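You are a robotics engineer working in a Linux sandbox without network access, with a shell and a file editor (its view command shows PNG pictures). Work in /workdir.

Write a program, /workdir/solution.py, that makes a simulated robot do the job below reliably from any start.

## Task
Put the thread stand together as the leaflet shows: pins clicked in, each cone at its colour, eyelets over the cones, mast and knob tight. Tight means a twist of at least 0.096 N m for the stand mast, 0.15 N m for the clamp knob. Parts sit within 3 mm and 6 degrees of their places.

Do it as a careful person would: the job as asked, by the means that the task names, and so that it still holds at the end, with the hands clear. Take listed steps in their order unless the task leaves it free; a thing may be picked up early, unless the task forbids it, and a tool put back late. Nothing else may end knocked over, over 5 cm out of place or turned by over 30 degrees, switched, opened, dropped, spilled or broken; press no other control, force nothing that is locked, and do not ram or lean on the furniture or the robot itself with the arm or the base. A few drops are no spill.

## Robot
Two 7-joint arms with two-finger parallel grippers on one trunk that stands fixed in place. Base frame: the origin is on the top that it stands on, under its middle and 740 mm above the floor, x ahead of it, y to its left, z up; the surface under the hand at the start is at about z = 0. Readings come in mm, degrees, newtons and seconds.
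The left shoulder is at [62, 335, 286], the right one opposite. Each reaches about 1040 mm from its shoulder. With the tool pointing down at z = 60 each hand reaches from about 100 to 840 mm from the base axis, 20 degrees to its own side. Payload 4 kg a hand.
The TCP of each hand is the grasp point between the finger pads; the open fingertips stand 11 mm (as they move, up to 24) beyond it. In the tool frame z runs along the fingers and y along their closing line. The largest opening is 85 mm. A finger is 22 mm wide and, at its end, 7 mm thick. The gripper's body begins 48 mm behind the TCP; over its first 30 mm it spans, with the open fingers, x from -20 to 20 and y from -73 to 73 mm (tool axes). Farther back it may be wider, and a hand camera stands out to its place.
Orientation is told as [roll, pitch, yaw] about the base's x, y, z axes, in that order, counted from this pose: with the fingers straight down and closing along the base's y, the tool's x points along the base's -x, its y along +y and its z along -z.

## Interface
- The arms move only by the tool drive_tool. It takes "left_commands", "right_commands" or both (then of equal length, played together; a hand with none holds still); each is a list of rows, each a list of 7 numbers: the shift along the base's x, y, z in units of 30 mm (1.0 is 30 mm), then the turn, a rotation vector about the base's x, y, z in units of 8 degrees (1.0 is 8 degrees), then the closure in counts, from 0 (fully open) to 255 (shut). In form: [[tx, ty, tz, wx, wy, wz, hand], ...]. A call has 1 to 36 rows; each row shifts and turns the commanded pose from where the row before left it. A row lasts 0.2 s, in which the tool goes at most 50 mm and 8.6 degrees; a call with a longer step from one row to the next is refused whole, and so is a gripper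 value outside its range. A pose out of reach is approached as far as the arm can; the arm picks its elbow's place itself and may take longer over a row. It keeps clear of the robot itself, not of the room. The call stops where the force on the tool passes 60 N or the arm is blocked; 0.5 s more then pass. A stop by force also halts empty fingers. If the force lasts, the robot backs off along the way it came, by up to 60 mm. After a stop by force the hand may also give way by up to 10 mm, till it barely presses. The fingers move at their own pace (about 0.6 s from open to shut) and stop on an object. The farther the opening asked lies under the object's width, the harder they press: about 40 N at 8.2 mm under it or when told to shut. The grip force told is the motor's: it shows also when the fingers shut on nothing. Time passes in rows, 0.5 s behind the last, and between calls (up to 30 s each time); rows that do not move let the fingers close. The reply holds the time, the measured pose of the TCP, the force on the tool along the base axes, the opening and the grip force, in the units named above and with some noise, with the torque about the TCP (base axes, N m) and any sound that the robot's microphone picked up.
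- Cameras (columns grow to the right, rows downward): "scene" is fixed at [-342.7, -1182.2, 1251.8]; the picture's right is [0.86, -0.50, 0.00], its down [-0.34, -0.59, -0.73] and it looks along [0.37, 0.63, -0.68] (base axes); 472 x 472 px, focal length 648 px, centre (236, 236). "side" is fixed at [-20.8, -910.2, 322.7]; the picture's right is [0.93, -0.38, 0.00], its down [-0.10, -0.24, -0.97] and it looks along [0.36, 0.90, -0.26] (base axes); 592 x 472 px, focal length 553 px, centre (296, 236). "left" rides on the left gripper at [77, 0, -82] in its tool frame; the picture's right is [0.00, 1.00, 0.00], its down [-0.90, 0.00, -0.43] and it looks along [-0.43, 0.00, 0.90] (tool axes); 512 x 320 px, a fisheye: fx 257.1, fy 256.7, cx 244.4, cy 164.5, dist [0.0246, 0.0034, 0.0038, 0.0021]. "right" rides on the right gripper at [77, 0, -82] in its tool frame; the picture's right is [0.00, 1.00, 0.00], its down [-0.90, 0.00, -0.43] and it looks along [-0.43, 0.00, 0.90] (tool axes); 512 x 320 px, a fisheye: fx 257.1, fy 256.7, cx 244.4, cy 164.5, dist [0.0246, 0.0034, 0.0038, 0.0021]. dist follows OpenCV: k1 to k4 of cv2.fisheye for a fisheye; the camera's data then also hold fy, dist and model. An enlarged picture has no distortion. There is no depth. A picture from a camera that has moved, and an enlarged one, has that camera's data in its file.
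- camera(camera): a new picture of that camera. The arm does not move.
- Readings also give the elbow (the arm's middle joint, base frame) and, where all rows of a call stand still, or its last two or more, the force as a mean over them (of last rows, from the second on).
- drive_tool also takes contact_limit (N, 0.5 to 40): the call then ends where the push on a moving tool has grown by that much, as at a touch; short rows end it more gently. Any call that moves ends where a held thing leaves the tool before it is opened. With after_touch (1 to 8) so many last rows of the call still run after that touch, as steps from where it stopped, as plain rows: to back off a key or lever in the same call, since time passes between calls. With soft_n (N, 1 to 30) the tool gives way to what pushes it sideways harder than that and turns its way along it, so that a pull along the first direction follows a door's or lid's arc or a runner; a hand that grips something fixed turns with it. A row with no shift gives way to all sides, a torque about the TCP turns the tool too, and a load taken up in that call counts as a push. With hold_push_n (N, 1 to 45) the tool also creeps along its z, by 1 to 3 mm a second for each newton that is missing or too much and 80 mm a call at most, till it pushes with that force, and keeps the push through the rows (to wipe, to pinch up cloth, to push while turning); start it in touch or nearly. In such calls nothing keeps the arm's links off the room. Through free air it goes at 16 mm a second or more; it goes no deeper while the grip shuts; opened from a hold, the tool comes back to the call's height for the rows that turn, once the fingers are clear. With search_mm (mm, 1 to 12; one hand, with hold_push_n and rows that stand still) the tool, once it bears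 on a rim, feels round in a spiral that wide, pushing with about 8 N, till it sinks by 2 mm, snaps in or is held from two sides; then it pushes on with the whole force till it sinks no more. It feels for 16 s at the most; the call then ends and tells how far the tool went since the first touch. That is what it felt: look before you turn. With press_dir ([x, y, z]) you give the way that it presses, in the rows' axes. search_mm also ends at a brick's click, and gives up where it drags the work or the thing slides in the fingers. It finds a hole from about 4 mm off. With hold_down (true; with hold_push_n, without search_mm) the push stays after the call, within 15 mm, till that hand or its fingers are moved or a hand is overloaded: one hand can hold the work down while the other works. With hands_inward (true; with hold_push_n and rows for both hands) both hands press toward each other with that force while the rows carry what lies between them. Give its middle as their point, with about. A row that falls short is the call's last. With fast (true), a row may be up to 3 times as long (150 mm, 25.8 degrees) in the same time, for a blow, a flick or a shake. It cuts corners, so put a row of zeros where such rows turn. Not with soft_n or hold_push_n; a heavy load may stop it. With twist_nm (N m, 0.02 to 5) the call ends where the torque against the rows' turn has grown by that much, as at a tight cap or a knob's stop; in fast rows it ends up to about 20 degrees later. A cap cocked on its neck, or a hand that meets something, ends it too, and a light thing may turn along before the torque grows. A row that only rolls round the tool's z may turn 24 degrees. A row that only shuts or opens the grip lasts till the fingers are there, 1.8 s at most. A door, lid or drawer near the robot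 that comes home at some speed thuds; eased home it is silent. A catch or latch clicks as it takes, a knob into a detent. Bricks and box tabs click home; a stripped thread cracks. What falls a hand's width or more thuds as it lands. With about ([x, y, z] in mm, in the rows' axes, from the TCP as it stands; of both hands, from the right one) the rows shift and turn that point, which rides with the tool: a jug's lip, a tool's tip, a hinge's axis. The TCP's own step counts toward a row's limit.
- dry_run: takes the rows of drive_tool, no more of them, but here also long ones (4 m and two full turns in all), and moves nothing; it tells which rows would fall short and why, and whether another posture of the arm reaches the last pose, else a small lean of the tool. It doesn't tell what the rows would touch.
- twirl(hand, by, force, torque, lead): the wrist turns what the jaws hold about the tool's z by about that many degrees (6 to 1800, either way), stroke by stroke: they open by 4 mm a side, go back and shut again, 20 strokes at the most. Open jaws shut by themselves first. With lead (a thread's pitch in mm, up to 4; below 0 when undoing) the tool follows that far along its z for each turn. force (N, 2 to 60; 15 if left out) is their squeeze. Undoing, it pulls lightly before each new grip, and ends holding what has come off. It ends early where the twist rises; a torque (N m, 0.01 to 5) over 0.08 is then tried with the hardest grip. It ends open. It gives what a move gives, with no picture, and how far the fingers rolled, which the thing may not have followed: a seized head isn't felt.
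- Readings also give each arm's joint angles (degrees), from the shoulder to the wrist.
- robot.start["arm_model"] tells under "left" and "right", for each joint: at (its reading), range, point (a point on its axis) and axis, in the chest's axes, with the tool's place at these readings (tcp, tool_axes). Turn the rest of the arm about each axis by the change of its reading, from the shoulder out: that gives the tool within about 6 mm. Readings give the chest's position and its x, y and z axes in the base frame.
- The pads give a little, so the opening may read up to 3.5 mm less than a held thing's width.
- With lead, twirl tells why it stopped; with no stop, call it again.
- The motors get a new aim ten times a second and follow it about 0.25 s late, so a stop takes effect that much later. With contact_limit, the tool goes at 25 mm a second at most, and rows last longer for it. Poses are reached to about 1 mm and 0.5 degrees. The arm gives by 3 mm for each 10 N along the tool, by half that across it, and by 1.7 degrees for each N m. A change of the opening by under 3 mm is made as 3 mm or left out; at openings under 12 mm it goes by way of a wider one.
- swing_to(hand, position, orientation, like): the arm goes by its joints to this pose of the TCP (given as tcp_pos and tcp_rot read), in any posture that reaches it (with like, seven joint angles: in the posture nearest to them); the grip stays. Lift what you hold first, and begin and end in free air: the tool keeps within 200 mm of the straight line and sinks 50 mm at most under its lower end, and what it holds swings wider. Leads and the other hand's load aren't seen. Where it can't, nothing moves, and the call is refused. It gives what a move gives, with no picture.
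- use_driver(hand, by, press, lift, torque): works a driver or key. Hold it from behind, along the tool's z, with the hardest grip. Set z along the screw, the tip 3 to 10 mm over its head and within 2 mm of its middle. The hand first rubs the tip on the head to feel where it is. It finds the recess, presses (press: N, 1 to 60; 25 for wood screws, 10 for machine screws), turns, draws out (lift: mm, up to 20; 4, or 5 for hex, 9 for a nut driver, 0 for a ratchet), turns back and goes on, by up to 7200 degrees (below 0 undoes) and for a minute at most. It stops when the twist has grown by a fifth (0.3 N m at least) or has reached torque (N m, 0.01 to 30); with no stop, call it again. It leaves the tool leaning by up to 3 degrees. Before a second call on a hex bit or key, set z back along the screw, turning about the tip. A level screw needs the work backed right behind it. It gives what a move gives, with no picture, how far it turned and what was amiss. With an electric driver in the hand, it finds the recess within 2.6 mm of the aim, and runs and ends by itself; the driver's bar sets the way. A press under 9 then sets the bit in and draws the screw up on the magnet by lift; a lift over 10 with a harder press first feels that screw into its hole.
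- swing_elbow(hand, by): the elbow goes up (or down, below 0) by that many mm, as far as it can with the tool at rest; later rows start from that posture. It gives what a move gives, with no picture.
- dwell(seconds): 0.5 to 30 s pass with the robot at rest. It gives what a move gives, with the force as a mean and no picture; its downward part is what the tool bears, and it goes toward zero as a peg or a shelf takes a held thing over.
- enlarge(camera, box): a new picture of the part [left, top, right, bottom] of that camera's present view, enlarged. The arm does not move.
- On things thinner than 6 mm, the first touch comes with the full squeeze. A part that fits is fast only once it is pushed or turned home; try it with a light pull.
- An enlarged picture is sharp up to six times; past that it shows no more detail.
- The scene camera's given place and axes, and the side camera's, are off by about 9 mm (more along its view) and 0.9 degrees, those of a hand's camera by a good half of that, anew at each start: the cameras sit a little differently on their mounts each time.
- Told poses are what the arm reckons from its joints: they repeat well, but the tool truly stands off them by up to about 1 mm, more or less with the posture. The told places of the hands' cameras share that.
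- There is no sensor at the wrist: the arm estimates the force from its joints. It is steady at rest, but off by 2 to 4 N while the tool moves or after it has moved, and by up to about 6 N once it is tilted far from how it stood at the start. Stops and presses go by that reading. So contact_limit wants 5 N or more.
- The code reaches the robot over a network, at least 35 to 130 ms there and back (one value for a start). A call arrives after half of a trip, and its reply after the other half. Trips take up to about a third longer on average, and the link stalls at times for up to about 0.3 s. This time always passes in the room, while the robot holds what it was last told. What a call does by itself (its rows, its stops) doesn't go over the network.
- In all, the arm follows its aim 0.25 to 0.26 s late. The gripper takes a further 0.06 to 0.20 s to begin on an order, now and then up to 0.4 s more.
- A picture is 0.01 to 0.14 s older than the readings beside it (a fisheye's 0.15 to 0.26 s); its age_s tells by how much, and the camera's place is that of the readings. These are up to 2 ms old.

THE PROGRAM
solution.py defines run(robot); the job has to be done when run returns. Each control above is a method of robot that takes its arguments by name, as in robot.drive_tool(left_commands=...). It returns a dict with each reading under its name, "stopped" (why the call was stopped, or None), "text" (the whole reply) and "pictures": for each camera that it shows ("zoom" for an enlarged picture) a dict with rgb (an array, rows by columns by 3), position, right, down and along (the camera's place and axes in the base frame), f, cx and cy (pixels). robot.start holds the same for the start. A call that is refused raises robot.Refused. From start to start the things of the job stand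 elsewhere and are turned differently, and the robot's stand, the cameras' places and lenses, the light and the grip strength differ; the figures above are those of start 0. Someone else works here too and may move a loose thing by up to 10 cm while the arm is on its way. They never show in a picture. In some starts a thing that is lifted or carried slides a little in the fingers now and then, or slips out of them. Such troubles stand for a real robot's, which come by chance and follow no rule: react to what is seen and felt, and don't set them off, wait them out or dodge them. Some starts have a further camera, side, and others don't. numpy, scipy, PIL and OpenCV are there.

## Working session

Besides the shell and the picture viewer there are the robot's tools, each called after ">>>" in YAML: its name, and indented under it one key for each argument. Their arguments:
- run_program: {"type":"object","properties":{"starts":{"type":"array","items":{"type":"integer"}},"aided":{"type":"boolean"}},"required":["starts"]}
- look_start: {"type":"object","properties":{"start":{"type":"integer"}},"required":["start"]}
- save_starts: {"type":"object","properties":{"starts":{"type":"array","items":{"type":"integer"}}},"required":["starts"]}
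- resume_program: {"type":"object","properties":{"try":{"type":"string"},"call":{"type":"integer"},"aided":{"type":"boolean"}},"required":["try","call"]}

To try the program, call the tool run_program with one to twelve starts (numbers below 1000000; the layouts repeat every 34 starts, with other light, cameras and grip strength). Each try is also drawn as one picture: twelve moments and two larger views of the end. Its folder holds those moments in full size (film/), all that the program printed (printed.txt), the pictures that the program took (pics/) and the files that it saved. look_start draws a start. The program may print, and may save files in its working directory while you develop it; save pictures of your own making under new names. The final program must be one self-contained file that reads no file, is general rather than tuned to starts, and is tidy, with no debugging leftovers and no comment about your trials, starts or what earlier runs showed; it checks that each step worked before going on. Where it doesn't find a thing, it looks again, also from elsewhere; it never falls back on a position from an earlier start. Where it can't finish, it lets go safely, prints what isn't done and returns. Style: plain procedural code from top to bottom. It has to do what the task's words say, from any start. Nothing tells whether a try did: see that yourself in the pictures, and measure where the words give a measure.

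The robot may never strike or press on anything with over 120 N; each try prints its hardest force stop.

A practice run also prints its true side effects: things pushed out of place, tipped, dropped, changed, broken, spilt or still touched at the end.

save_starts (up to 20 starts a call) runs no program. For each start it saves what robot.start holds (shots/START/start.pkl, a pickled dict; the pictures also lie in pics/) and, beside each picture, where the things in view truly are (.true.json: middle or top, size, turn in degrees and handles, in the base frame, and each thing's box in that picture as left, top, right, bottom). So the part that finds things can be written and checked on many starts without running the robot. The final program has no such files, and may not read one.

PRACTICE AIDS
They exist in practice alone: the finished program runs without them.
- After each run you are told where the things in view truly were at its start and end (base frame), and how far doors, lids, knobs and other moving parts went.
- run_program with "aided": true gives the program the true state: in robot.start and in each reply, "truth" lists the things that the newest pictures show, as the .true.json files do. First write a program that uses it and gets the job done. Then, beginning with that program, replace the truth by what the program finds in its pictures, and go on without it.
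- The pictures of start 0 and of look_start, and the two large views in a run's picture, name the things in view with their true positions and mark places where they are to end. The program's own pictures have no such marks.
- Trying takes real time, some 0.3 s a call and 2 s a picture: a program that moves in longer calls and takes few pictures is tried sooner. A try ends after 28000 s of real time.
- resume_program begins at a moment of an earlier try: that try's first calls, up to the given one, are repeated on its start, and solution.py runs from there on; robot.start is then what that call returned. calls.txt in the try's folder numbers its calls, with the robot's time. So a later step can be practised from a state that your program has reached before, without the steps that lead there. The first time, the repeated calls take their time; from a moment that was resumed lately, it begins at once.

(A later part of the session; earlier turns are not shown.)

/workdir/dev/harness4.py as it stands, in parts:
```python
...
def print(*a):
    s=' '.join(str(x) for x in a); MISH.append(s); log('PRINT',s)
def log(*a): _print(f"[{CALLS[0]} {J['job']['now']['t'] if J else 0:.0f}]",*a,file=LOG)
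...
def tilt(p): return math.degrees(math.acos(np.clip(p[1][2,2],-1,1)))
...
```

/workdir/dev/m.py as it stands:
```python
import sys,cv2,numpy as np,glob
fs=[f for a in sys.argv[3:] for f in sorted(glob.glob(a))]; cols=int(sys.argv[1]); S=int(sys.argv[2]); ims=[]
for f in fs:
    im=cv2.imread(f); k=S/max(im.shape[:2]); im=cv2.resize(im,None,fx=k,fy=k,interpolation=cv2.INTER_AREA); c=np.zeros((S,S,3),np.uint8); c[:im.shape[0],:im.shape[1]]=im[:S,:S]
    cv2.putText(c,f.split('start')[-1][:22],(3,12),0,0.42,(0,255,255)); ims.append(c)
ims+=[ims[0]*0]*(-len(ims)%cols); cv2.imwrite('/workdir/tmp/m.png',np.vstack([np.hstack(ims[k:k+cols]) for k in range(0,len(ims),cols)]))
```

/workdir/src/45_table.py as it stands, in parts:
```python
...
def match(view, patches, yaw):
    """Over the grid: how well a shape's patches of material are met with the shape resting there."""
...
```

>>> run_program:
  starts: [131,132,133,134,135,136,137,138,139,140]
  aided: true

```text
start 131: the program ran to its end; ended at 1497 s after 784 calls; force stops 0; side effects: none; picture: runs/042_start131/film.png
truly, at the start (base frame, mm): stand base middle [233.0, 38.0, 17.0], turned -97.0 degrees; felt pad middle [410.0, -132.0, 5.0], turned 74.0 degrees; cone insert middle [504.0, 352.0, 22.0], turned 38.0 degrees; thread cone middle [390.0, 561.0, 54.0], turned 58.0 degrees; felt pad middle [90.0, -182.0, 5.0], turned -30.0 degrees; cone insert middle [291.0, 295.0, 22.0], turned -69.0 degrees; thread cone middle [500.0, 277.0, 54.0], turned 82.0 degrees; felt pad middle [371.0, -357.0, 5.0], turned -23.0 degrees; cone insert middle [599.0, 483.0, 22.0], turned -49.0 degrees; thread cone middle [169.0, 471.0, 54.0], turned -32.0 degrees; felt pad middle [256.0,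 -283.0, 5.0], turned -2.0 degrees; cone insert middle [470.0, 585.0, 22.0], turned -88.0 degrees; thread cone middle [305.0, 385.0, 54.0], turned 56.0 degrees; guide bar middle [428.0, 66.0, 5.0], turned 58.0 degrees; spool pin middle [495.0, -110.0, 56.0], turned 0.0 degrees; spool pin middle [495.0, -155.0, 56.0], turned 0.0 degrees
truly, at the end (base frame, mm): stand base middle [233.0, 38.0, 17.0], turned -97.0 degrees; felt pad middle [224.0, 80.0, 25.0], turned 37.0 degrees; cone insert middle [214.0, 1.0, 51.0], turned 42.0 degrees; thread cone middle [390.0, 561.0, 54.0], turned 58.0 degrees; felt pad middle [90.0, -182.0, 5.0], turned -30.0 degrees; cone insert middle [291.0, 295.0, 22.0], turned -69.0 degrees; thread cone middle [224.0, 80.0, 83.0], turned 15.0 degrees; felt pad middle [214.0, 1.0, 25.0], turned 12.0 degrees; cone insert middle [224.0, 80.0, 51.0], turned 173.0 degrees; thread cone middle [169.0, 471.0, 54.0], turned -32.0 degrees; felt pad middle [256.0, -283.0, 5.0], turned -2.0 degrees; cone insert middle [470.0, 585.0, 22.0], turned -88.0 degrees; thread cone middle [305.0, 385.0, 54.0], turned 56.0 degrees; guide bar middle [428.0, 66.0, 5.0], turned 58.0 degrees; spool pin middle [224.0, 80.0, 55.0], turned 5.0 degrees; spool pin middle [214.0, 0.0, 55.0], turned -18.0 degrees
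 real 1720

start 132: the program ran to its end; ended at 1219 s after 658 calls; force stops 0; side effects: none; picture: runs/042_start132/film.png
truly, at the start (base frame, mm): stand base middle [347.0, -127.0, 17.0], turned -91.0 degrees; felt pad middle [220.0, -240.0, 5.0], turned -124.0 degrees; cone insert middle [532.0, 122.0, 22.0], turned 65.0 degrees; thread cone middle [346.0, 351.0, 54.0], turned -70.0 degrees; felt pad middle [323.0, -464.0, 5.0], turned -17.0 degrees; cone insert middle [142.0, 233.0, 22.0], turned 160.0 degrees; thread cone middle [416.0, 110.0, 54.0], turned -79.0 degrees; felt pad middle [373.0, -374.0, 5.0], turned -81.0 degrees; cone insert middle [438.0, 322.0, 22.0], turned -88.0 degrees; thread cone middle [241.0, 180.0, 54.0], turned 28.0 degrees; felt pad middle [300.0, -621.0, 5.0], turned -109.0 degrees; cone insert middle [243.0, -13.0, 22.0], turned 4.0 degrees; thread cone middle [380.0, 192.0, 54.0], turned -104.0 degrees; guide bar middle [464.0, -100.0, 5.0], turned -90.0 degrees; spool pin middle [495.0, -310.0, 56.0], turned 0.0 degrees; spool pin middle [495.0, -355.0, 56.0], turned 0.0 degrees
truly, at the end (base frame, mm): stand base middle [347.0, -127.0, 17.0], turned -91.0 degrees; felt pad middle [220.0, -240.0, 5.0], turned -124.0 degrees; cone insert middle [334.0, -87.0, 51.0], turned 53.0 degrees; thread cone middle [346.0, 351.0, 54.0], turned -70.0 degrees; felt pad middle [323.0, -464.0, 5.0], turned -17.0 degrees; cone insert middle [142.0, 233.0, 22.0], turned 160.0 degrees; thread cone middle [334.0, -88.0, 83.0], turned -119.0 degrees; felt pad middle [333.0, -167.0, 25.0], turned -57.0 degrees; cone insert middle [333.0, -167.0, 51.0], turned 4.0 degrees; thread cone middle [241.0,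 180.0, 54.0], turned 28.0 degrees; felt pad middle [334.0, -87.0, 25.0], turned -154.0 degrees; cone insert middle [243.0, -13.0, 22.0], turned 4.0 degrees; thread cone middle [380.0, 192.0, 54.0], turned -104.0 degrees; guide bar middle [464.0, -100.0, 5.0], turned -90.0 degrees; spool pin middle [333.0, -167.0, 55.0], turned 29.0 degrees; spool pin middle [334.0, -87.0, 55.0], turned 81.0 degrees
 real 1490

start 133: the program ran to its end; ended at 1369 s after 732 calls; force stops 0; side effects: none; picture: runs/042_start133/film.png
truly, at the start (base frame, mm): stand base middle [307.0, -4.0, 17.0], turned -90.0 degrees; felt pad middle [190.0, -334.0, 5.0], turned -94.0 degrees; cone insert middle [149.0, 16.0, 22.0], turned 45.0 degrees; thread cone middle [388.0, 394.0, 54.0], turned -89.0 degrees; felt pad middle [315.0, -467.0, 5.0], turned -23.0 degrees; cone insert middle [421.0, 481.0, 22.0], turned 69.0 degrees; thread cone middle [437.0, 219.0, 54.0], turned 106.0 degrees; felt pad middle [91.0, -87.0, 5.0], turned -137.0 degrees; cone insert middle [591.0, 240.0, 22.0], turned -143.0 degrees; thread cone middle [298.0, 379.0, 54.0], turned -86.0 degrees; felt pad middle [337.0, -294.0, 5.0], turned 115.0 degrees; cone insert middle [298.0, 233.0, 22.0], turned 98.0 degrees; thread cone middle [435.0, 310.0, 54.0], turned 165.0 degrees; guide bar middle [458.0, -10.0, 5.0], turned -86.0 degrees; spool pin middle [495.0, -210.0, 56.0], turned 0.0 degrees; spool pin middle [495.0, -255.0, 56.0], turned 0.0 degrees
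truly, at the end (base frame, mm): stand base middle [307.0, -4.0, 17.0], turned -90.0 degrees; felt pad middle [190.0, -334.0, 5.0], turned -94.0 degrees; cone insert middle [149.0, 16.0, 22.0], turned 45.0 degrees; thread cone middle [388.0, 394.0, 54.0], turned -89.0 degrees; felt pad middle [292.0, -44.0, 25.0], turned 63.0 degrees; cone insert middle [293.0, 37.0, 51.0], turned 172.0 degrees; thread cone middle [294.0, 37.0, 83.0], turned 106.0 degrees; felt pad middle [91.0, -87.0, 5.0], turned -137.0 degrees; cone insert middle [591.0, 240.0, 22.0], turned -143.0 degrees; thread cone middle [298.0, 379.0, 54.0], turned -86.0 degrees; felt pad middle [293.0, 36.0, 25.0], turned 128.0 degrees; cone insert middle [292.0, -44.0, 51.0], turned -178.0 degrees; thread cone middle [435.0, 310.0, 54.0], turned 165.0 degrees; guide bar middle [566.0, 399.0, 5.0], turned -90.0 degrees; spool pin middle [293.0, 36.0, 55.0], turned -86.0 degrees; spool pin middle [292.0, -43.0, 55.0], turned -73.0 degrees
 real 1636

start 134: the program ran to its end; ended at 3161 s after 1409 calls; force stops 0; side effects: ts insert3 on the floor; picture: runs/042_start134/film.png
truly, at the start (base frame, mm): stand base middle [335.0, 30.0, 17.0], turned -90.0 degrees; felt pad middle [386.0, -452.0, 5.0], turned -177.0 degrees; cone insert middle [185.0, 44.0, 22.0], turned -110.0 degrees; thread cone middle [467.0, 467.0, 54.0], turned 5.0 degrees; felt pad middle [108.0, -105.0, 5.0], turned 44.0 degrees; cone insert middle [151.0, 323.0, 22.0], turned -8.0 degrees; thread cone middle [457.0, 240.0, 54.0], turned 4.0 degrees; felt pad middle [212.0, -87.0, 5.0], turned 83.0 degrees; cone insert middle [337.0, 319.0, 22.0], turned 31.0 degrees; thread cone middle [370.0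, 430.0, 54.0], turned 123.0 degrees; felt pad middle [410.0, -349.0, 5.0], turned 113.0 degrees; cone insert middle [185.0, 173.0, 22.0], turned -41.0 degrees; thread cone middle [472.0, 334.0, 54.0], turned 127.0 degrees; guide bar middle [458.0, 51.0, 5.0], turned -89.0 degrees; spool pin middle [495.0, -160.0, 56.0], turned 0.0 degrees; spool pin middle [495.0, -205.0, 56.0], turned 0.0 degrees
truly, at the end (base frame, mm): stand base middle [335.0, 30.0, 17.0], turned -90.0 degrees; felt pad middle [321.0, 70.0, 25.0], turned -105.0 degrees; cone insert middle [320.0, 70.0, 51.0], turned -131.0 degrees; thread cone middle [467.0, 467.0, 54.0], turned 5.0 degrees; felt pad middle [108.0, -105.0, 5.0], turned 44.0 degrees; cone insert middle [151.0, 323.0, 22.0], turned -8.0 degrees; thread cone middle [158.0, 558.0, 24.0], turned 96.0 degrees; felt pad middle [321.0, -10.0, 25.0], turned 78.0 degrees; cone insert middle [337.0, 319.0, 22.0], turned 31.0 degrees; thread cone middle [370.0, 430.0, 54.0], turned 123.0 degrees; felt pad middle [410.0, -349.0, 5.0], turned 113.0 degrees; cone insert middle [584.0, -450.0, -725.0], turned -179.0 degrees; thread cone middle [472.0, 334.0, 54.0], turned 127.0 degrees; guide bar middle [457.0, 51.0, 5.0], turned -88.0 degrees; spool pin middle [320.0, 70.0, 55.0], turned 127.0 degrees; spool pin middle [321.0, -10.0, 55.0], turned -56.0 degrees
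FAILED the green cone; FAILED the insert at the yellow mark real 3818

start 135: the program ran to its end; ended at 2576 s after 1252 calls; force stops 0; side effects: none; picture: runs/042_start135/film.png
truly, at the start (base frame, mm): stand base middle [289.0, 30.0, 17.0], turned -89.0 degrees; felt pad middle [295.0, -303.0, 5.0], turned 160.0 degrees; cone insert middle [233.0, 448.0, 22.0], turned -87.0 degrees; thread cone middle [397.0, 416.0, 54.0], turned -10.0 degrees; felt pad middle [347.0, -202.0, 5.0], turned 152.0 degrees; cone insert middle [192.0, 254.0, 22.0], turned -100.0 degrees; thread cone middle [323.0, 265.0, 54.0], turned -90.0 degrees; felt pad middle [86.0, -182.0, 5.0], turned -93.0 degrees; cone insert middle [129.0, -3.0, 22.0], turned -24.0 degrees; thread cone middle [180.0, 371.0, 54.0], turned -27.0 degrees; felt pad middle [310.0, -433.0, 5.0], turned -164.0 degrees; cone insert middle [136.0, 162.0, 22.0], turned -163.0 degrees; thread cone middle [422.0, 283.0, 54.0], turned -40.0 degrees; guide bar middle [427.0, 53.0, 5.0], turned -90.0 degrees; spool pin middle [445.0, -160.0, 56.0], turned 0.0 degrees; spool pin middle [445.0, -205.0, 56.0], turned 0.0 degrees
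truly, at the end (base frame, mm): stand base middle [289.0, 30.0, 17.0], turned -89.0 degrees; felt pad middle [277.0, -10.0, 25.0], turned 178.0 degrees; cone insert middle [233.0, 448.0, 22.0], turned -87.0 degrees; thread cone middle [397.0, 416.0, 54.0], turned -10.0 degrees; felt pad middle [275.0, 69.0, 25.0], turned -123.0 degrees; cone insert middle [275.0, 70.0, 51.0], turned 175.0 degrees; thread cone middle [275.0, 70.0, 83.0], turned -53.0 degrees; felt pad middle [86.0, -182.0, 5.0], turned -93.0 degrees; cone insert middle [127.0, -6.0, 22.0], turned -23.0 degrees; thread cone middle [180.0, 371.0, 54.0], turned -27.0 degrees; felt pad middle [310.0, -433.0, 5.0], turned -164.0 degrees; cone insert middle [277.0, -10.0, 51.0], turned -25.0 degrees; thread cone middle [422.0, 283.0, 54.0], turned -40.0 degrees; guide bar middle [427.0, 53.0, 5.0], turned -90.0 degrees; spool pin middle [275.0, 69.0, 55.0], turned 77.0 degrees; spool pin middle [276.0, -10.0, 55.0], turned -123.0 degrees
 real 2847

start 136: the program ran to its end; ended at 1504 s after 798 calls; force stops 0; side effects: none; picture: runs/042_start136/film.png
truly, at the start (base frame, mm): stand base middle [216.0, 14.0, 17.0], turned 52.0 degrees; felt pad middle [388.0, -282.0, 5.0], turned -48.0 degrees; cone insert middle [240.0, 320.0, 22.0], turned 89.0 degrees; thread cone middle [425.0, 405.0, 54.0], turned -7.0 degrees; felt pad middle [217.0, -375.0, 5.0], turned -36.0 degrees; cone insert middle [210.0, 241.0, 22.0], turned -120.0 degrees; thread cone middle [564.0, 153.0, 54.0], turned 84.0 degrees; felt pad middle [211.0, -244.0, 5.0], turned -50.0 degrees; cone insert middle [464.0, 321.0, 22.0], turned 19.0 degrees; thread cone middle [256.0, 397.0, 54.0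], turned -129.0 degrees; felt pad middle [330.0, -455.0, 5.0], turned 40.0 degrees; cone insert middle [537.0, 298.0, 22.0], turned -7.0 degrees; thread cone middle [446.0, 186.0, 54.0], turned 76.0 degrees; guide bar middle [460.0, -2.0, 5.0], turned -94.0 degrees; spool pin middle [495.0, -210.0, 56.0], turned 0.0 degrees; spool pin middle [495.0, -255.0, 56.0], turned 0.0 degrees
truly, at the end (base frame, mm): stand base middle [216.0, 14.0, 17.0], turned 52.0 degrees; felt pad middle [203.0, -26.0, 25.0], turned 5.0 degrees; cone insert middle [240.0, 320.0, 22.0], turned 89.0 degrees; thread cone middle [425.0, 405.0, 54.0], turned -7.0 degrees; felt pad middle [217.0, -375.0, 5.0], turned -36.0 degrees; cone insert middle [210.0, 241.0, 22.0], turned -120.0 degrees; thread cone middle [203.0, -25.0, 83.0], turned 135.0 degrees; felt pad middle [211.0, -244.0, 5.0], turned -50.0 degrees; cone insert middle [251.0, 38.0, 51.0], turned 16.0 degrees; thread cone middle [256.0, 397.0, 54.0], turned -129.0 degrees; felt pad middle [251.0, 38.0, 25.0], turned 138.0 degrees; cone insert middle [203.0, -26.0, 51.0], turned -114.0 degrees; thread cone middle [389.0, 220.0, 54.0], turned 76.0 degrees; guide bar middle [460.0, -2.0, 5.0], turned -94.0 degrees; spool pin middle [203.0, -26.0, 55.0], turned -48.0 degrees; spool pin middle [251.0, 38.0, 55.0], turned 140.0 degrees
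 real 1829

start 137: the program ran to its end; ended at 1033 s after 541 calls; force stops 0; side effects: ts insert1 is still touched; picture: runs/042_start137/film.png
truly, at the start (base frame, mm): stand base middle [288.0, 71.0, 17.0], turned -90.0 degrees; felt pad middle [74.0, -197.0, 5.0], turned 18.0 degrees; cone insert middle [305.0, 367.0, 22.0], turned -55.0 degrees; thread cone middle [469.0, 471.0, 54.0], turned -38.0 degrees; felt pad middle [180.0, -327.0, 5.0], turned -16.0 degrees; cone insert middle [150.0, 93.0, 22.0], turned -27.0 degrees; thread cone middle [266.0, 293.0, 54.0], turned 8.0 degrees; felt pad middle [218.0, -211.0, 5.0], turned 3.0 degrees; cone insert middle [150.0, 1.0, 22.0], turned -178.0 degrees; thread cone middle [168.0, 283.0, 54.0], turned 26.0 degrees; felt pad middle [112.0, -79.0, 5.0], turned -171.0 degrees; cone insert middle [150.0, 374.0, 22.0], turned -102.0 degrees; thread cone middle [430.0, 311.0, 54.0], turned -108.0 degrees; guide bar middle [416.0, 30.0, 5.0], turned 84.0 degrees; spool pin middle [445.0, -160.0, 56.0], turned 0.0 degrees; spool pin middle [445.0, -205.0, 56.0], turned 0.0 degrees
truly, at the end (base frame, mm): stand base middle [288.0, 71.0, 17.0], turned -90.0 degrees; felt pad middle [74.0, -197.0, 5.0], turned 18.0 degrees; cone insert middle [305.0, 367.0, 22.0], turned -55.0 degrees; thread cone middle [469.0, 471.0, 54.0], turned -38.0 degrees; felt pad middle [274.0, 31.0, 25.0], turned -37.0 degrees; cone insert middle [72.0, 218.0, 170.0], turned -116.0 degrees; thread cone middle [266.0, 293.0, 54.0], turned 8.0 degrees; felt pad middle [275.0, 111.0, 25.0], turned 34.0 degrees; cone insert middle [85.0, -43.0, 22.0], turned -164.0 degrees; thread cone middle [105.0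, -1.0, 23.0], turned 46.0 degrees; felt pad middle [111.0, -81.0, 5.0], turned -170.0 degrees; cone insert middle [150.0, 374.0, 22.0], turned -102.0 degrees; thread cone middle [430.0, 311.0, 54.0], turned -108.0 degrees; guide bar middle [416.0, 30.0, 5.0], turned 84.0 degrees; spool pin middle [275.0, 111.0, 55.0], turned -30.0 degrees; spool pin middle [274.0, 31.0, 55.0], turned -34.0 degrees
FAILED the insert at the yellow mark; FAILED the insert at the green mark real 1223

start 138: the program ran to its end; ended at 1931 s after 912 calls; force stops 0; side effects: none; picture: runs/042_start138/film.png
truly, at the start (base frame, mm): stand base middle [335.0, 80.0, 17.0], turned -90.0 degrees; felt pad middle [290.0, -293.0, 5.0], turned -124.0 degrees; cone insert middle [204.0, 188.0, 22.0], turned -39.0 degrees; thread cone middle [366.0, 535.0, 54.0], turned 103.0 degrees; felt pad middle [625.0, -297.0, 5.0], turned 156.0 degrees; cone insert middle [154.0, 277.0, 22.0], turned 62.0 degrees; thread cone middle [366.0, 306.0, 54.0], turned 84.0 degrees; felt pad middle [354.0, -183.0, 5.0], turned -168.0 degrees; cone insert middle [196.0, 123.0, 22.0], turned -46.0 degrees; thread cone middle [163.0, 434.0, 54.0], turned -14.0 degrees; felt pad middle [285.0, -439.0, 5.0], turned -68.0 degrees; cone insert middle [280.0, 294.0, 22.0], turned 51.0 degrees; thread cone middle [476.0, 302.0, 54.0], turned 166.0 degrees; guide bar middle [470.0, 108.0, 5.0], turned -87.0 degrees; spool pin middle [495.0, -110.0, 56.0], turned 0.0 degrees; spool pin middle [495.0, -155.0, 56.0], turned 0.0 degrees
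truly, at the end (base frame, mm): stand base middle [335.0, 80.0, 17.0], turned -90.0 degrees; felt pad middle [290.0, -293.0, 5.0], turned -124.0 degrees; cone insert middle [204.0, 188.0, 22.0], turned -39.0 degrees; thread cone middle [366.0, 535.0, 54.0], turned 103.0 degrees; felt pad middle [321.0, 120.0, 25.0], turned -146.0 degrees; cone insert middle [154.0, 277.0, 22.0], turned 62.0 degrees; thread cone middle [321.0, 119.0, 83.0], turned 20.0 degrees; felt pad middle [354.0, -183.0, 5.0], turned -168.0 degrees; cone insert middle [321.0, 119.0, 51.0], turned 152.0 degrees; thread cone middle [163.0, 434.0, 54.0], turned -14.0 degrees; felt pad middle [285.0, -439.0, 5.0], turned -68.0 degrees; cone insert middle [280.0, 294.0, 22.0], turned 51.0 degrees; thread cone middle [476.0, 302.0, 54.0], turned 166.0 degrees; guide bar middle [551.0, 474.0, 5.0], turned -60.0 degrees; spool pin middle [321.0, 119.0, 55.0], turned -152.0 degrees; spool pin middle [497.0, -152.0, 56.0], turned -8.0 degrees
FAILED the pin at the yellow mark real 2232

start 139: the program ran to its end; ended at 2199 s after 1086 calls; force stops 0; side effects: none; picture: runs/042_start139/film.png
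truly, at the start (base frame, mm): stand base middle [333.0, -21.0, 17.0], turned -91.0 degrees; felt pad middle [270.0, -363.0, 5.0], turned 56.0 degrees; cone insert middle [166.0, 115.0, 22.0], turned -168.0 degrees; thread cone middle [460.0, 515.0, 54.0], turned -154.0 degrees; felt pad middle [406.0, -267.0, 5.0], turned 120.0 degrees; cone insert middle [190.0, 347.0, 22.0], turned -64.0 degrees; thread cone middle [457.0, 182.0, 54.0], turned -89.0 degrees; felt pad middle [675.0, -408.0, 5.0], turned 36.0 degrees; cone insert middle [201.0, 248.0, 22.0], turned -8.0 degrees; thread cone middle [275.0, 447.0, 54.0], turned 72.0 degrees; felt pad middle [136.0, -58.0, 5.0], turned 132.0 degrees; cone insert middle [405.0, 415.0, 22.0], turned 35.0 degrees; thread cone middle [421.0, 285.0, 54.0], turned -147.0 degrees; guide bar middle [461.0, 6.0, 5.0], turned -87.0 degrees; spool pin middle [495.0, -210.0, 56.0], turned 0.0 degrees; spool pin middle [495.0, -255.0, 56.0], turned 0.0 degrees
truly, at the end (base frame, mm): stand base middle [333.0, -21.0, 17.0], turned -91.0 degrees; felt pad middle [270.0, -363.0, 5.0], turned 56.0 degrees; cone insert middle [166.0, 115.0, 22.0], turned -168.0 degrees; thread cone middle [480.0, 548.0, 54.0], turned -151.0 degrees; felt pad middle [320.0, 19.0, 25.0], turned 145.0 degrees; cone insert middle [190.0, 347.0, 22.0], turned -64.0 degrees; thread cone middle [319.0, 18.0, 83.0], turned -121.0 degrees; felt pad middle [684.0, -403.0, 5.0], turned 33.0 degrees; cone insert middle [201.0, 248.0, 22.0], turned -8.0 degrees; thread cone middle [511.0, 413.0, 24.0], turned 4.0 degrees; felt pad middle [136.0, -58.0, 5.0], turned 132.0 degrees; cone insert middle [320.0, 19.0, 51.0], turned 136.0 degrees; thread cone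 middle [421.0, 285.0, 54.0], turned -147.0 degrees; guide bar middle [571.0, 365.0, 5.0], turned -90.0 degrees; spool pin middle [320.0, 19.0, 55.0], turned 65.0 degrees; spool pin middle [318.0, -61.0, 55.0], turned -68.0 degrees
FAILED the pad at the yellow mark real 2625

start 140: the program ran to its end; ended at 1591 s after 802 calls; force stops 0; side effects: none; picture: runs/042_start140/film.png
truly, at the start (base frame, mm): stand base middle [304.0, 101.0, 17.0], turned -78.0 degrees; felt pad middle [387.0, -127.0, 5.0], turned -77.0 degrees; cone insert middle [606.0, 329.0, 22.0], turned 113.0 degrees; thread cone middle [506.0, 515.0, 54.0], turned 61.0 degrees; felt pad middle [364.0, -243.0, 5.0], turned 33.0 degrees; cone insert middle [479.0, 409.0, 22.0], turned -65.0 degrees; thread cone middle [467.0, 245.0, 54.0], turned -5.0 degrees; felt pad middle [149.0, -385.0, 5.0], turned -172.0 degrees; cone insert middle [219.0, 345.0, 22.0], turned 115.0 degrees; thread cone middle [302.0, 494.0, 54.0], turned -104.0 degrees; felt pad middle [413.0, -363.0, 5.0], turned -154.0 degrees; cone insert middle [539.0, 332.0, 22.0], turned 60.0 degrees; thread cone middle [418.0, 338.0, 54.0], turned -10.0 degrees; guide bar middle [470.0, 64.0, 5.0], turned 82.0 degrees; spool pin middle [495.0, -160.0, 56.0], turned 0.0 degrees; spool pin middle [495.0, -205.0, 56.0], turned 0.0 degrees
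truly, at the end (base frame, mm): stand base middle [304.0, 101.0, 17.0], turned -78.0 degrees; felt pad middle [298.0, 59.0, 25.0], turned -34.0 degrees; cone insert middle [606.0, 329.0, 22.0], turned 113.0 degrees; thread cone middle [506.0, 515.0, 54.0], turned 61.0 degrees; felt pad middle [283.0, 137.0, 25.0], turned 61.0 degrees; cone insert middle [298.0, 60.0, 51.0], turned -37.0 degrees; thread cone middle [282.0, 137.0, 83.0], turned 14.0 degrees; felt pad middle [149.0, -385.0, 5.0], turned -172.0 degrees; cone insert middle [219.0, 345.0, 22.0], turned 115.0 degrees; thread cone middle [302.0, 494.0, 54.0], turned -104.0 degrees; felt pad middle [413.0, -363.0, 5.0], turned -154.0 degrees; cone insert middle [283.0, 137.0, 51.0], turned -172.0 degrees; thread cone middle [418.0, 338.0, 54.0], turned -10.0 degrees; guide bar middle [521.0, -495.0, 5.0], turned 60.0 degrees; spool pin middle [283.0, 137.0, 55.0], turned 133.0 degrees; spool pin middle [298.0, 59.0, 55.0], turned -75.0 degrees
 real 1827
```

```bash
cd /workdir; sed -i 's/DROP|SHOVE/DROP|MAKE WAY|SHOVE/' dev/E; for s in 137 134; do echo == $s; W=150 dev/E 042_start$s; done
```

```text
== 137
[110 178] DROP pin [267.2 98.2 28.9]
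[154 244] DROP pin [ 444.2 -204.3 100.4]
[156 247] pin at yellow mark: pin slipped out of right hand
[186 327] found pin rack [ 444.9 -204.9 6. ] 0
[275 472] DROP pad [268.7 -24.8 132.4]
[278 476] pad at yellow mark: pad slipped out of left hand
[330 586] found pad table [ 249.4 -124. 0. ] 0
[384 675] DROP insert [248.3 110.3 165.6]
[386 678] insert at green mark: insert slipped out of right hand
[412 745] found insert table [122.4 249.9 18.3] 99
[412 745] MAKE WAY insert [122.4 249.9 18.3]
[428 784] PUT DOWN right
[432 792] DROP yellow cone [192.4 105.2 130.7]
[434 796] insert at green mark: yellow cone slipped out of right hand
[466 873] found yellow cone table [66.6 36.8 28. ] 95
[466 873] MAKE WAY insert [122.4 249.9 18.3]
[466 873] SHOVE insert [122.4 249.9 18.3]
[473 899] SHOVED [ 84. 203.8 18.3]
[503 968] found insert table [ 93.3 222.4 18.3] 99
[519 1010] PUT DOWN right
[520 1013] insert at green mark: right hand did not get there: it fell short
   +4
[522 1015] FAILED insert at green mark
[523 1016] clear: right hand did not get there: it fell short
   +1
[524 1016] PUT DOWN right
   +4
[527 1019] insert at yellow mark: right hand did not get there: it fell short
   +8
[531 1023] FAILED insert at yellow mark
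[532 1024] clear: right hand did not get there: it fell short
   +1
[533 1025] PUT DOWN right
   +6
[538 1030] PUT DOWN right
   +5
== 134
[107 166] DROP pin [426.9 -31.8 85.1]
[109 169] pin at green mark: pin slipped out of right hand
[155 267] found pin table [551.1 -63.1 3.5] 90
[257 432] DROP pad [ 370.2 -447.1 163. ]
[260 436] pad at green mark: pad slipped out of right hand
[269 450] found pad table [ 386.6 -452.2 0. ] 0
[331 553] DROP pad [321.1 -9.8 139.9]
[334 557] pad at yellow mark: pad slipped out of left hand
[348 579] found pad table [281. -43.3 20. ] 0
[401 663] DROP insert [321.6 69.9 139.6]
[403 666] insert at green mark: insert slipped out of right hand
[426 722] found insert table [240.9 228.9 18.3] 99
[443 761] PUT DOWN right
[471 826] found insert table [ 627.6 -470.2 18.3] 99
   +1
[505 901] found insert table [ 377.5 -467.7 0. ] 0
[552 978] DROP insert [284.2 63.2 164.6]
[554 981] insert at yellow mark: insert slipped out of right hand
[580 1046] found insert table [207.6 73.4 18.3] 99
[594 1080] insert at yellow mark: insert slipped out of left hand
[617 1133] found insert table [175.9 3.4 18.3] 99
[637 1176] PUT DOWN right
[642 1191] insert at yellow mark: insert slipped out of right hand
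[840 1708] found insert table [404.9 0.4 38.3] 99
[843 1729] insert at yellow mark: insert is not where it was
[1024 2209] found insert table [350.2 89.2 37.8] 94
   +1
[1029 2235] FAILED insert at yellow mark
[1227 2750] found insert table [349.6 56.1 38.3] 99
[1242 2788] DROP green cone [362.3 103.5 165.4]
[1244 2792] green cone: green cone slipped out of left hand
[1267 2840] found green cone table [463.4 148.5 28. ] 95
[1283 2877] green cone: green cone slipped out of right hand
[1327 2980] found green cone table [443.2 152.6 38.2] 102
[1337 3005] PUT DOWN left
[1364 3064] found green cone table [271.8 548.1 28. ] 95
   +1
[1380 3105] green cone: green cone slipped out of left hand
[1401 3141] found green cone table [103.9 561.8 28. ] 95
[1401 3141] green cone: left hand has no clear way
   +1
[1401 3141] FAILED green cone
```

```bash
cd /workdir && dev/G 042_start137 503 523 | cut -c1-260; echo; dev/G 042_start134 578 645 "PICK|held|picked|PRINT|PUT|fit|plan" | cut -c1-200
```

```text
[503 968] SPOTF insert (([93.3, 222.4, 18.3]), 11, 99) 0.93 cpu 6
[503 968] free insert [93.3 222.4 18.3] 10.8 tilt 99.0 d [-0.1 -0.2 0.] share 0.93
[503 968] found insert table [93.3 222.4 18.3] 99
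[503 968] plan insert seat inf None cpu 0
[503 968] plan insert table 344.5 right cpu 2
[505 981] PICK insert right [93.3 222.4 18.3] yaw,pitch [-169.2 40.]
[509 993] fit insert [93.3 222.7 18.3] 10.8 d [-0.1 0.2 0.] share 1.00
[510 999] drive r [76.3 217.5 41.2] [-0.2 40. -169.5] F[1.1 0.6 0.8] op 54.5/0.1 []
[514 1002] fit insert [93.3 222.7 18.3] 10.9 d [0. 0. 0.] share 0.89
[515 1005] drive r [74.9 219.3 28.1] [-0.2 40.1 -169.5] F[1. 1.1 2.1] op 54.5/0.0 []
[519 1010] held insert [8.1 -0.5 19.7] d [0.1 -0.5 0.2] tilt 98.0 share 0.99 true off [-0.2 0.7 0.] tilt 99
[519 1010] picked r [74.9 219. 123.1] [-0.2 40.1 -169.5] F[1.2 1.4 -3.2] op 33.6/27.0
[519 1010] PUT DOWN right
[520 1013] drive r [74.4 218.8 183.7] [-0.2 40. -169.5] F[2.1 1.8 -2.6] op 33.6/26.4 ['right hand out of reach, approached as far as arm can
[520 1013] PRINT insert at green mark: right hand did not get there: it fell short
[520 1013] PUT DOWN right
[521 1014] drive r [74.5 218.7 183.3] [-0.2 40.1 -169.5] F[2.1 1.9 -2.5] op 33.2/26.4 ['right hand out of reach, approached as far as arm ca
[521 1014] PRINT insert at green mark: right hand did not get there: it fell short
[521 1014] PUT DOWN right
[522 1015] drive r [74.5 218.7 183.4] [-0.2 40.1 -169.5] F[2.1 1.8 -2.5] op 33.2/26.4 ['right hand out of reach, approached as far as arm ca
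[522 1015] PRINT insert at green mark: right hand did not get there: it fell short
[522 1015] FAILED insert at green mark
[522 1015] ===== clear
[523 1016] drive r [74.5 218.7 183.4] [-0.2 40.1 -169.5] F[2.1 1.8 -2.5] op 33.2/26.4 ['right hand out of reach, approached as far as arm ca
[523 1016] PRINT clear: right hand did not get there: it fell short

[580 1046] plan insert seat inf None cpu 0
[580 1046] plan insert table 198.4 left cpu 1
[580 1046] PICK insert left [207.6 73.4 18.3] yaw,pitch [67.3 -40.]
[583 1060] fit insert [207.8 74. 18.3] 67.1 d [0.2 0.6 0.] share 0.86
[587 1068] fit insert [207.5 75.4 18.3] 67.9 d [-0.3 1.4 0.] share 0.60
[592 1076] drive l [199.9 57.9 122.2] [-0.4 -39.8 68.1] F[-0.3 0.9 -0.1] op 0.0/31.3 ['stopped in row 6 (left hand): held thing left tool; c
[594 1080] PRINT insert at yellow mark: insert slipped out of left hand
[617 1133] plan insert seat inf None cpu 0
[617 1133] plan insert table 138.8 right cpu 2
[624 1150] PICK insert right [175.9 3.4 18.3] yaw,pitch [-113.9 -40.]
[628 1161] fit insert [175.9 2.9 18.3] -113.8 d [-0. -0.5 0.] share 0.99
[632 1169] fit insert [176.4 2.3 18.3] -113.5 d [0.5 -0.6 0.] share 0.82
[637 1176] held insert [-7.9 0.4 18.] d [0.7 0.4 -0.9] tilt 99.1 share 0.95 true off [0.1 -0.6 0.8] tilt 99
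[637 1176] picked r [183.9 19.4 122.8] [0.1 -40.2 -113.4] F[2.6 0.4 2.1] op 33.3/39.8
[637 1176] PUT DOWN right
[640 1188] drive r [628.1 -438.6 151.3] [-0.2 49.3 89.7] F[0. 1.8 4.3] op 0.0/31.9 ['heard: thud', 'stopped in row 11 (right hand): held thi
[642 1191] PRINT insert at yellow mark: insert slipped out of right hand
```

```bash
cd /workdir && grep -E "^\[520 " runs/042_start137/log.txt | cut -c1-420; cat > dev/lp.py <<'EOF'
import re,glob,sys
for f in sorted(sum((glob.glob(f'/workdir/runs/{r}*/log.txt') for r in sys.argv[1:]),[])):
    L=open(f).read().split('\n'); tilt={}
    for i,l in enumerate(L):
        m=re.search(r'found (.*) table \[.*\] (\d+)',l)
        if m: tilt[m[1]]=int(m[2])
        m=re.match(r'\[(\d+).*PICK (.*) (left|right) .*pitch \[(.*)\]',l)
        if m and m[2] not in('pin','mast') and tilt.pop(m[2],0)>30:
            out=[]
            for k in L[i+1:]:
                if 'picked' in k: out.append('op '+re.search(r'op (\S+)',k)[1])
                if 'held' in k and ' d ' in k: out.append('d'+re.sub(r' +',' ',re.search(r'd \[(.*?)\]',k.split(']',2)[2])[1])+' t'+re.search(r'tilt (\S+)',k)[1])
                if 'PRINT' in k: out.append(k.split(': ',1)[1][:36]); break
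                if 'found' in k: out.append('-> '+k.split()[-1]); break
            print(f.split('/')[-2][-3:],m[1],m[2].split()[-1],'p',m[4].split()[-1],' | '.join(out))
EOF
python3 dev/lp.py 040 042
```

```text
[520 1013]    drive r [ 74.4 218.8 183.7] [  -0.2   40.  -169.5] F[ 2.1  1.8 -2.6] op 33.6/26.4 q[92, 46, -31, 81, 60, 82, -130] ['right hand out of reach, approached as far as the arm can: row 7 (row 7: the arm would meet the other arm; short by 5.0 mm and 0.0 degr']
[520 1013] PRINT the insert at the green mark: the right hand did not get there: it fell short
[520 1013] PUT DOWN right
123 874 insert p -0. the insert slipped out of the left h
124 502 insert p -0. d0.2 0. 0.2 t0.2 | op 34.0/27.2 | the insert slipped out of the left h
124 729 cone p -30. d-0.9 -0.2 0.3 t94.6 | op 47.6/28.0 | d0.3 0.3 0.6 t21.2 | d-2. -0.3 1.3 t10.8 | -> 0
125 507 insert p -20. d 1.3 -0.8 1.3 t99.0 | op 34.4/39.2 | d 0. -0. 0. t24.3 | d-0. 0. 0. t24.3 | -> 0
125 794 insert p -45. the insert is not where it was
125 1005 insert p -40. the insert is not where it was
125 1202 insert p -45. the insert is not where it was
126 549 insert p -0. d-0.1 0.1 0.4 t0.3 | op 33.8/28.5 | d-0. -0. 0.1 t0.2 | the insert slipped out of the right 
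126 617 insert p -0. d-0.3 0.1 2.8 t98.9 | op 33.1/28.9 | d-0. -0. 0. t44.0 | d-0. -0. -0. t44.0 | -> 98
126 661 insert p -25. d 0.3 0.3 -1.  t99.1 | op 33.8/28.5 | d 0.2 -0.1 -0.  t18.7 | d 0. 0. -0.1 t18.7 | -> 0
126 761 cone p -35. d 0.5 0.2 -0.3 t94.5 | op 48.2/28.5 | the right hand has no clear way
128 424 insert p -0. d 0. 0. -0. t0.4 | op 34.1/39.0 | the insert slipped out of the left h
128 644 insert p -40. the insert is not where it was
128 856 insert p -45. the insert is not where it was
128 1073 insert p -35. the insert is not where it was
128 1282 insert p -45. the insert is not where it was
128 1490 insert p -45. the insert is not where it was
128 1696 insert p -0. d-0.1 0. 0.2 t0.1 | op 33.7/38.7 | the insert slipped out of the left h
129 677 insert p 20. d-2. -0.1 3.8 t98.9 | op 33.5/40.6 | d 0. -0.1 -0.  t39.2 | d 0. -0. 0. t39.2 | -> 0
130 430 insert p -0. d 0.2 -0.4 -0.3 t0.1 | op 34.0/32.8 | the insert slipped out of the left h
130 648 insert p -0. d 0.2 -0.1 -0.  t0.1 | op 33.7/32.5 | the insert slipped out of the right 
130 761 insert p -25. d 0.3 -0.5 -0.6 t179.7 | op 33.3/32.5 | d 0. -0. -0.1 t103.3 | d-0. -0. 0. t103.3 | -> 100
130 828 insert p -15. d-0.2 -0.2 1.4 t99.6 | op 33.7/32.7 | d 0.2 0. -0.1 t29.5 | d 0. 0. -0. t29.5 | -> 0
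130 935 cone p -20. d 1. -0.5 -0.  t94.2 | op 50.0/32.9 | d-0.1 0.1 -0.1 t19.2 | d-0. 0. 0. t19.2 | -> 0
131 626 insert p 40. d1.2 0.5 0.2 t98.0 | op 33.6/34.8 | d-0.1 -0. 0.3 t18.9 | d-0. -0. -0. t19.0 | -> 0
132 488 insert p 50. d 0.4 0.1 -0.4 t99.1 | op 34.0/39.1 | d 0.1 0.1 -0.1 t16.7 | d-0. -0. 0. t16.7 | -> 0
132 595 cone p -40. d 1. -0.6 -1.2 t94.5 | op 48.4/38.5 | d-0. 0.6 -0.4 t9.1 | d-4.1 -0.3 -6.9 t20.1 | d-0. -0. 0. t10.8 | -> 0
133 521 insert p -35. d-1.4 0.1 1.7 t179.8 | op 33.2/36.4 | the left hand has no clear way
133 562 insert p -40. d-0.9 -0.1 2.4 t99.5 | op 34.0/36.7 | d-0.1 -0. 0.  t9.6 | d 0. 0. -0. t9.6 | -> 0
134 428 insert p -0. d 0.3 0.3 -0.2 t99.3 | op 33.3/39.5 | d-0.2 0. -2.2 t94.8 | d-0. -0. 0.1 t91.7 | -> 99
134 471 insert p 55. d 0.3 0.5 -0.3 t98.2 | op 33.3/40.1 | d-0.1 -0. 0.1 t7.2 | d-0. -0. 0. t7.2 | -> 0
134 580 insert p -40. the insert slipped out of the left h
134 624 insert p -40. d 0.7 0.4 -0.9 t99.1 | op 33.3/39.8 | the insert slipped out of the right 
134 840 insert p 5. the insert is not where it was
134 1026 insert p -40. the insert is not where it was
134 1267 cone p -0. the green cone slipped out of the ri
134 1327 cone p -10. d0.2 0.8 0.4 t100.6 | op 49.5/40.1 | d-0. -0. 0. t92.1 | d-0. -0. 0. t92.1 | -> 95
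134 1364 cone p -40. d 1.1 0.7 -1.2 t94.4 | op 48.0/39.6 | the green cone slipped out of the le
134 1401 cone p -40. the left hand has no clear way
135 658 insert p 5. d 0.2 0.3 -0.6 t98.2 | op 33.2/41.7 | d-0.2 -0.1 0.4 t91.8 | d 0. -0. -0. t91.8 | -> 99
135 704 insert p 35. the insert slipped out of the right 
135 737 insert p 30. d0.3 0.3 0.2 t99.3 | op 33.2/42.4 | the insert slipped out of the right 
135 774 insert p -0. d-0.7 0.4 0.9 t98.7 | op 33.2/41.6 | d-0.1 -0. -1.9 t94.3 | d-0. 0. 0. t94.7 | -> 99
135 816 insert p -40. d 0.5 0.3 -0.6 t98.7 | op 33.2/41.8 | d 0. -0. 0. t19.8 | d-0. -0. 0. t19.8 | -> 0
135 1072 insert p -40. d-0.2 0.1 0.  t99.0 | op 33.2/41.5 | d-0. -0.1 0.1 t19.8 | d 0. -0. -0. t19.8 | -> 0
135 1130 cone p -10. d-0.1 -0.2 0.1 t94.4 | op 50.0/41.5 | d-0.1 0. -0.2 t94.6 | d-0. 0. -0. t94.0 | -> 95
135 1174 cone p 40. d-0.2 -0.4 0.4 t94.8 | op 50.0/41.7 | d-1.7 0.1 -1.  t10.0 | d-0. -0. 0. t9.5 | -> 0
136 728 cone p 30. d-0.4 0.9 0.4 t94.7 | op 50.0/33.9 | d 0. -0. 0. t19.1 | d1.8 0. 0.5 t18.8 | -> 0
137 505 insert p 40. d 0.1 -0.5 0.2 t98.0 | op 33.6/27.0 | the right hand did not get there: it
138 662 insert p -35. d-0. 0.1 -0.9 t99.3 | op 33.7/27.4 | d 0.3 0. -0.2 t21.3 | d-0. -0. 0.1 t21.2 | -> 0
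138 773 insert p 40. d-0.2 0.1 -0.1 t98.9 | op 33.3/26.9 | d-0. -0. -0.2 t20.7 | d 0.2 -0.1 -0.4 t20.8 | -> 0
139 996 insert p -40. d 0.7 -0.4 -1.5 t99.2 | op 33.5/26.2 | d-0. -0. 0.1 t19.3 | d-0. 0. 0. t19.6 | -> 0
140 576 insert p -20. d 0.1 -0.4 -0.7 t99.2 | op 33.5/30.9 | d-0.2 -0. -1.6 t25.3 | d-0. 0. -0. t91.8 | the insert slipped out of the left h
140 614 insert p -20. d 0.2 -0.4 -0.4 t99.1 | op 33.3/30.4 | d 0.1 -0. -0.  t24.0 | d-0. -0. 0. t24.0 | -> 0
```

```bash
cd /workdir && sed -n '586,594p' runs/042_start134/calls.txt | cut -c1-200; dev/G 042_start134 1267 1283 | cut -c1-200; dev/G 042_start135 704 722 | cut -c1-200; ls runs/042_start134/o{587,1274,1270,1276}* runs/042_start135/o71* 2>/dev/null
```

```text
586 1068.0 s drive_tool
587 1068.0 s enlarge
588 1070.3 s drive_tool
589 1071.5 s drive_tool
590 1073.3 s drive_tool
591 1075.0 s drive_tool
592 1076.4 s drive_tool
593 1077.8 s drive_tool
594 1079.6 s drive_tool
[1267 2840] SPOTF green cone (([463.4, 148.5, 28.]), -179, 95) 0.67 cpu 5
[1267 2840] free cone [463.4 148.5 28.] -178.8 tilt 95.0 d [0.5 -0.5 0.] share 0.72
[1267 2840] found green cone table [463.4 148.5 28.] 95
[1267 2840] plan green cone seat inf None cpu 0
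[1267 2840] plan green cone table 210.5 right cpu 3
[1267 2840] PICK green cone right [463.4 148.5 28.] yaw,pitch [-178.8 -0.]
[1270 2855] fit cone [463. 148.4 28.] -178.7 d [-0.4 -0.1 0.] share 0.92
[1271 2860] drive r [505.5 149.1 44.3] [0. 0. -178.8] F[2.2 1.4 2.1] op 68.4/0.0 []
[1274 2863] fit cone [462.5 147.9 28.] -178.8 d [-0.4 -0.5 0.] share 0.85
[1275 2865] drive r [504.7 149.4 32.1] [0. 0. -178.8] F[2.3 0.6 3.7] op 68.4/0.1 []
[1281 2873] drive r [504.1 148.6 122.4] [0.3 -0.1 -178.8] F[1.4 -0.5 1.3] op 0.0/30.9 ['stopped in row 4 (right hand): held thing left tool;
[1283 2877] PRINT green cone: green cone slipped out of right hand
[1283 2877] FIND AGAIN green cone
[704 1361] swing r [396.9 -375. 430.4] [0. -0.1 172.4] F[-0.9 -0.7 -0.8] op 85.3/0.0 []
[704 1361] PICK insert right [627. -505.1 18.3] yaw,pitch [120.7 35.]
[707 1365] fit insert [626.6 -505.1 18.3] -59.3 d [-0.4 0. 0.] share 1.00
[708 1370] drive r [617.1 -491.3 39.9] [0. 35.1 120.9] F[-0.1 0.9 -2.3] op 54.0/0.0 []
[710 1372] fit insert [626.6 -505.2 18.3] -59.1 d [-0. -0.1 0.] share 1.00
[711 1374] drive r [616.3 -490.5 28.4] [0. 35.1 120.9] F[-0.3 0.7 -0.9] op 54.0/0.1 []
[714 1379] drive r [617.5 -490.1 59.9] [-0.1 35.2 120.8] F[-0.3 0.5 -1.] op 0.0/33.5 ['stopped in row 6 (right hand): held thing left tool; 
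[716 1382] PRINT insert at green mark: insert slipped out of right hand
[716 1382] FIND AGAIN insert
runs/042_start134/o1270_cone.jpg
runs/042_start134/o1274_cone.jpg
runs/042_start134/o587_insert.jpg
runs/042_start135/o710_insert.jpg
```

```bash
cd /workdir && for s in 138 139; do echo == $s; W=130 dev/E 042_start$s | head -42; done; grep -h -c "no clear way" runs/042*/log.txt | tr '\n' ' '; grep -h "leant\|force stop\|passes" runs/042*/log.txt | cut -c1-220
```

```text
== 138
[101 159] DROP pin [443.9 -8.1 87.7]
[103 162] pin at green mark: pin slipped out of right hand
[150 268] found pin table [464.8 -56.5 2.5] 78
[150 268] MAKE WAY pin [464.8 -56.5 2.5]
[160 287] PUT DOWN left
[178 319] found bar table [572.9 486.2 0. ] 0
[192 348] PUT DOWN right
[243 463] found pin table [ 420.3 -470.3 3.5] 90
[296 563] DROP pin [ 494.9 -156.2 101.1]
[298 566] pin at yellow mark: pin slipped out of right hand
[325 639] found pin rack [ 495.5 -154.7 6. ] 0
[328 643] pin at yellow mark: pin is not where it was
   +6
[432 894] FAILED pin at yellow mark
[470 979] found pin rack [ 495.5 -154.7 6. ] 0
[490 1011] DROP pad [ 619.6 -266.5 162.2]
[495 1021] pad at green mark: pad slipped out of right hand
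[584 1211] found pad table [ 624.1 -297.2 0. ] 0
[631 1316] insert at green mark: insert slipped out of right hand
[659 1379] found insert table [227.5 -47.3 18.3] 99
[673 1420] PUT DOWN right
[695 1467] found insert table [ 556. -420.4 0. ] 0
[713 1502] insert at green mark: insert slipped out of right hand
[738 1554] found insert table [403.4 -46.9 18.3] 99
[738 1554] MAKE WAY insert [403.4 -46.9 18.3]
[738 1554] SHOVE insert [403.4 -46.9 18.3]
[750 1601] SHOVED [454.1 26.5 18.3]
[771 1651] found insert table [458.6 18. 18.3] 99
[789 1689] PUT DOWN right
[812 1738] found insert table [ 468.7 -443.2 0. ] 0
[861 1825] DROP green cone [321.2 120.6 139.7]
[863 1828] green cone: green cone slipped out of left hand
[884 1874] found green cone table [322.8 119.2 28.7] 0
== 139
[106 162] DROP pin [387.4 -35.5 78.3]
[108 165] pin at green mark: pin slipped out of right hand
[148 256] found pin table [441.6 -98.5 3.5] 90
[148 256] MAKE WAY pin [441.6 -98.5 3.5]
[167 290] PUT DOWN left
[188 324] found bar table [596.8 364.5 0. ] 0
[239 412] DROP pin [ 382. -103.5 128.3]
[241 416] pin at yellow mark: pin slipped out of right hand
[284 506] found pin table [ 517.2 -123.8 3.5] 90
[319 569] pad at green mark: right hand has no clear way
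[338 607] DROP pad [337.3 -5.1 162.7]
[341 610] pad at green mark: pad slipped out of right hand
[350 624] found pad table [380.9 -78.9 20. ] 0
[410 723] DROP pad [ 676.9 -408.5 200.5]
[415 733] pad at yellow mark: pad slipped out of right hand
[495 898] found pad table [ 674.9 -408.3 0. ] 0
[511 958] pad at yellow mark: fingers did not get hold of pad
[541 1017] found pad table [ 676.7 -408. 0. ] 0
   +1
[596 1120] found pad table [ 680.5 -406.3 0. ] 0
   +1
[697 1316] found pad table [ 680.8 -405.6 0. ] 0
   +1
[714 1380] FAILED pad at yellow mark
[843 1700] found pad table [ 683.5 -403.4 0. ] 0
[865 1740] DROP insert [387.4 115.8 164.1]
[867 1743] insert at green mark: insert slipped out of left hand
[957 1926] found insert table [249.3 401.8 18.3] 99
[957 1926] MAKE WAY insert [249.3 401.8 18.3]
[970 1976] PUT DOWN left
[974 1984] DROP yellow cone [419.7 328. 164.4]
[976 1987] insert at green mark: yellow cone slipped out of left hand
[994 2022] found yellow cone table [504.5 359. 28. ] 95
[1008 2051] PUT DOWN left
[1028 2092] found insert table [472.8 -75.5 0. ] 0
0 0 1 2 1 2 0 0 1 0 
```

```bash
cd /workdir && dev/G 042_start138 322 362 "fit|free|PICK|found|PRINT" | cut -c1-170; dev/G 042_start139 495 600 "fit|PICK|ease|PRINT|drive" | cut -c1-170; python3 dev/m.py 3 400 runs/042_start138/o328_pin.jpg runs/042_start138/o325_free.jpg runs/042_start139/o{498,499,500,501,502,503}_pad.jpg 2>&1 | tail -1; ls runs/042_start139/o{49,50}*
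```

```text
[325 639] free pin [495.4 -157.9 5.8] -89.6 tilt 5.8 d [-0.2 -3.2 -0.2] share 0.50
[325 639] found pin rack [495.5 -154.7 6.] 0
[325 639] PICK pin right [495.5 -154.7 6.] yaw,pitch [-90. -0.]
[328 643] fit pin [498.4 -158.6 6.] -90.1 d [2.8 -3.9 0.] share 0.18
[328 643] PRINT pin at yellow mark: pin is not where it was
[346 687] free pin [321. -39.3 21.6] 0.1 tilt 2.3 d [-0.6 1.9 0.] share 0.17
[355 717] free pin [495.6 -156.7 5.8] -89.7 tilt 5.1 d [0.1 -2. -0.2] share 0.54
[355 717] found pin rack [495.5 -154.7 6.] 0
[355 717] PICK pin right [495.5 -154.7 6.] yaw,pitch [-90. -0.]
[358 720] fit pin [497.9 -150.4 6.] -90.1 d [2.4 4.2 0.] share 0.20
[358 720] PRINT pin at yellow mark: pin is not where it was
[495 898] PICK pad right [674.9 -408.3 0.] yaw,pitch [180. -0.]
[498 932] fit pad [675.1 -408.4 0.] 0.0 d [0.2 -0. 0.] share 0.91
[499 938] drive r [674.8 -408.3 35.5] [-0.3 0. 179.9] F[-0.7 -0.2 0.1] op 74.4/0.0 []
[500 938] fit pad [674.8 -408.4 0.] 0.0 d [-0.3 -0.1 0.] share 0.96
[501 940] drive r [674.7 -408. 24.] [-0.3 0. 179.9] F[0.1 0.6 -0.2] op 74.4/0.1 []
[509 955] ease 7 53.2 0.2
[511 958] PRINT pad at yellow mark: fingers did not get hold of pad
[541 1017] PICK pad right [676.7 -408. 0.] yaw,pitch [120. -0.]
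[545 1026] fit pad [676.7 -407.7 0.] 0.0 d [0. 0.3 0.] share 1.00
[546 1032] drive r [677.2 -408.3 35.1] [-0.2 -0.1 120.] F[-0.2 -0.7 0.7] op 74.0/0.1 []
[550 1035] fit pad [676.5 -407.7 0.] 0.0 d [-0.2 -0. 0.] share 0.96
[551 1037] drive r [676. -407.8 23.6] [-0.2 -0.1 120.] F[1.1 0. 1.8] op 74.0/0.0 []
[561 1055] ease 7 52.8 0.1
[563 1058] PRINT pad at yellow mark: fingers did not get hold of pad
[596 1120] PICK pad right [680.5 -406.3 0.] yaw,pitch [-120. -0.]
[599 1128] fit pad [680.6 -406.5 0.] 0.0 d [0.1 -0.1 0.] share 0.95
[600 1133] drive r [681.1 -407. 35.8] [-0.1 0.1 -120.1] F[-0.7 0.1 1.] op 74.0/0.1 []
runs/042_start139/o495_spot.jpg
runs/042_start139/o498_pad.jpg
runs/042_start139/o500_pad.jpg
```

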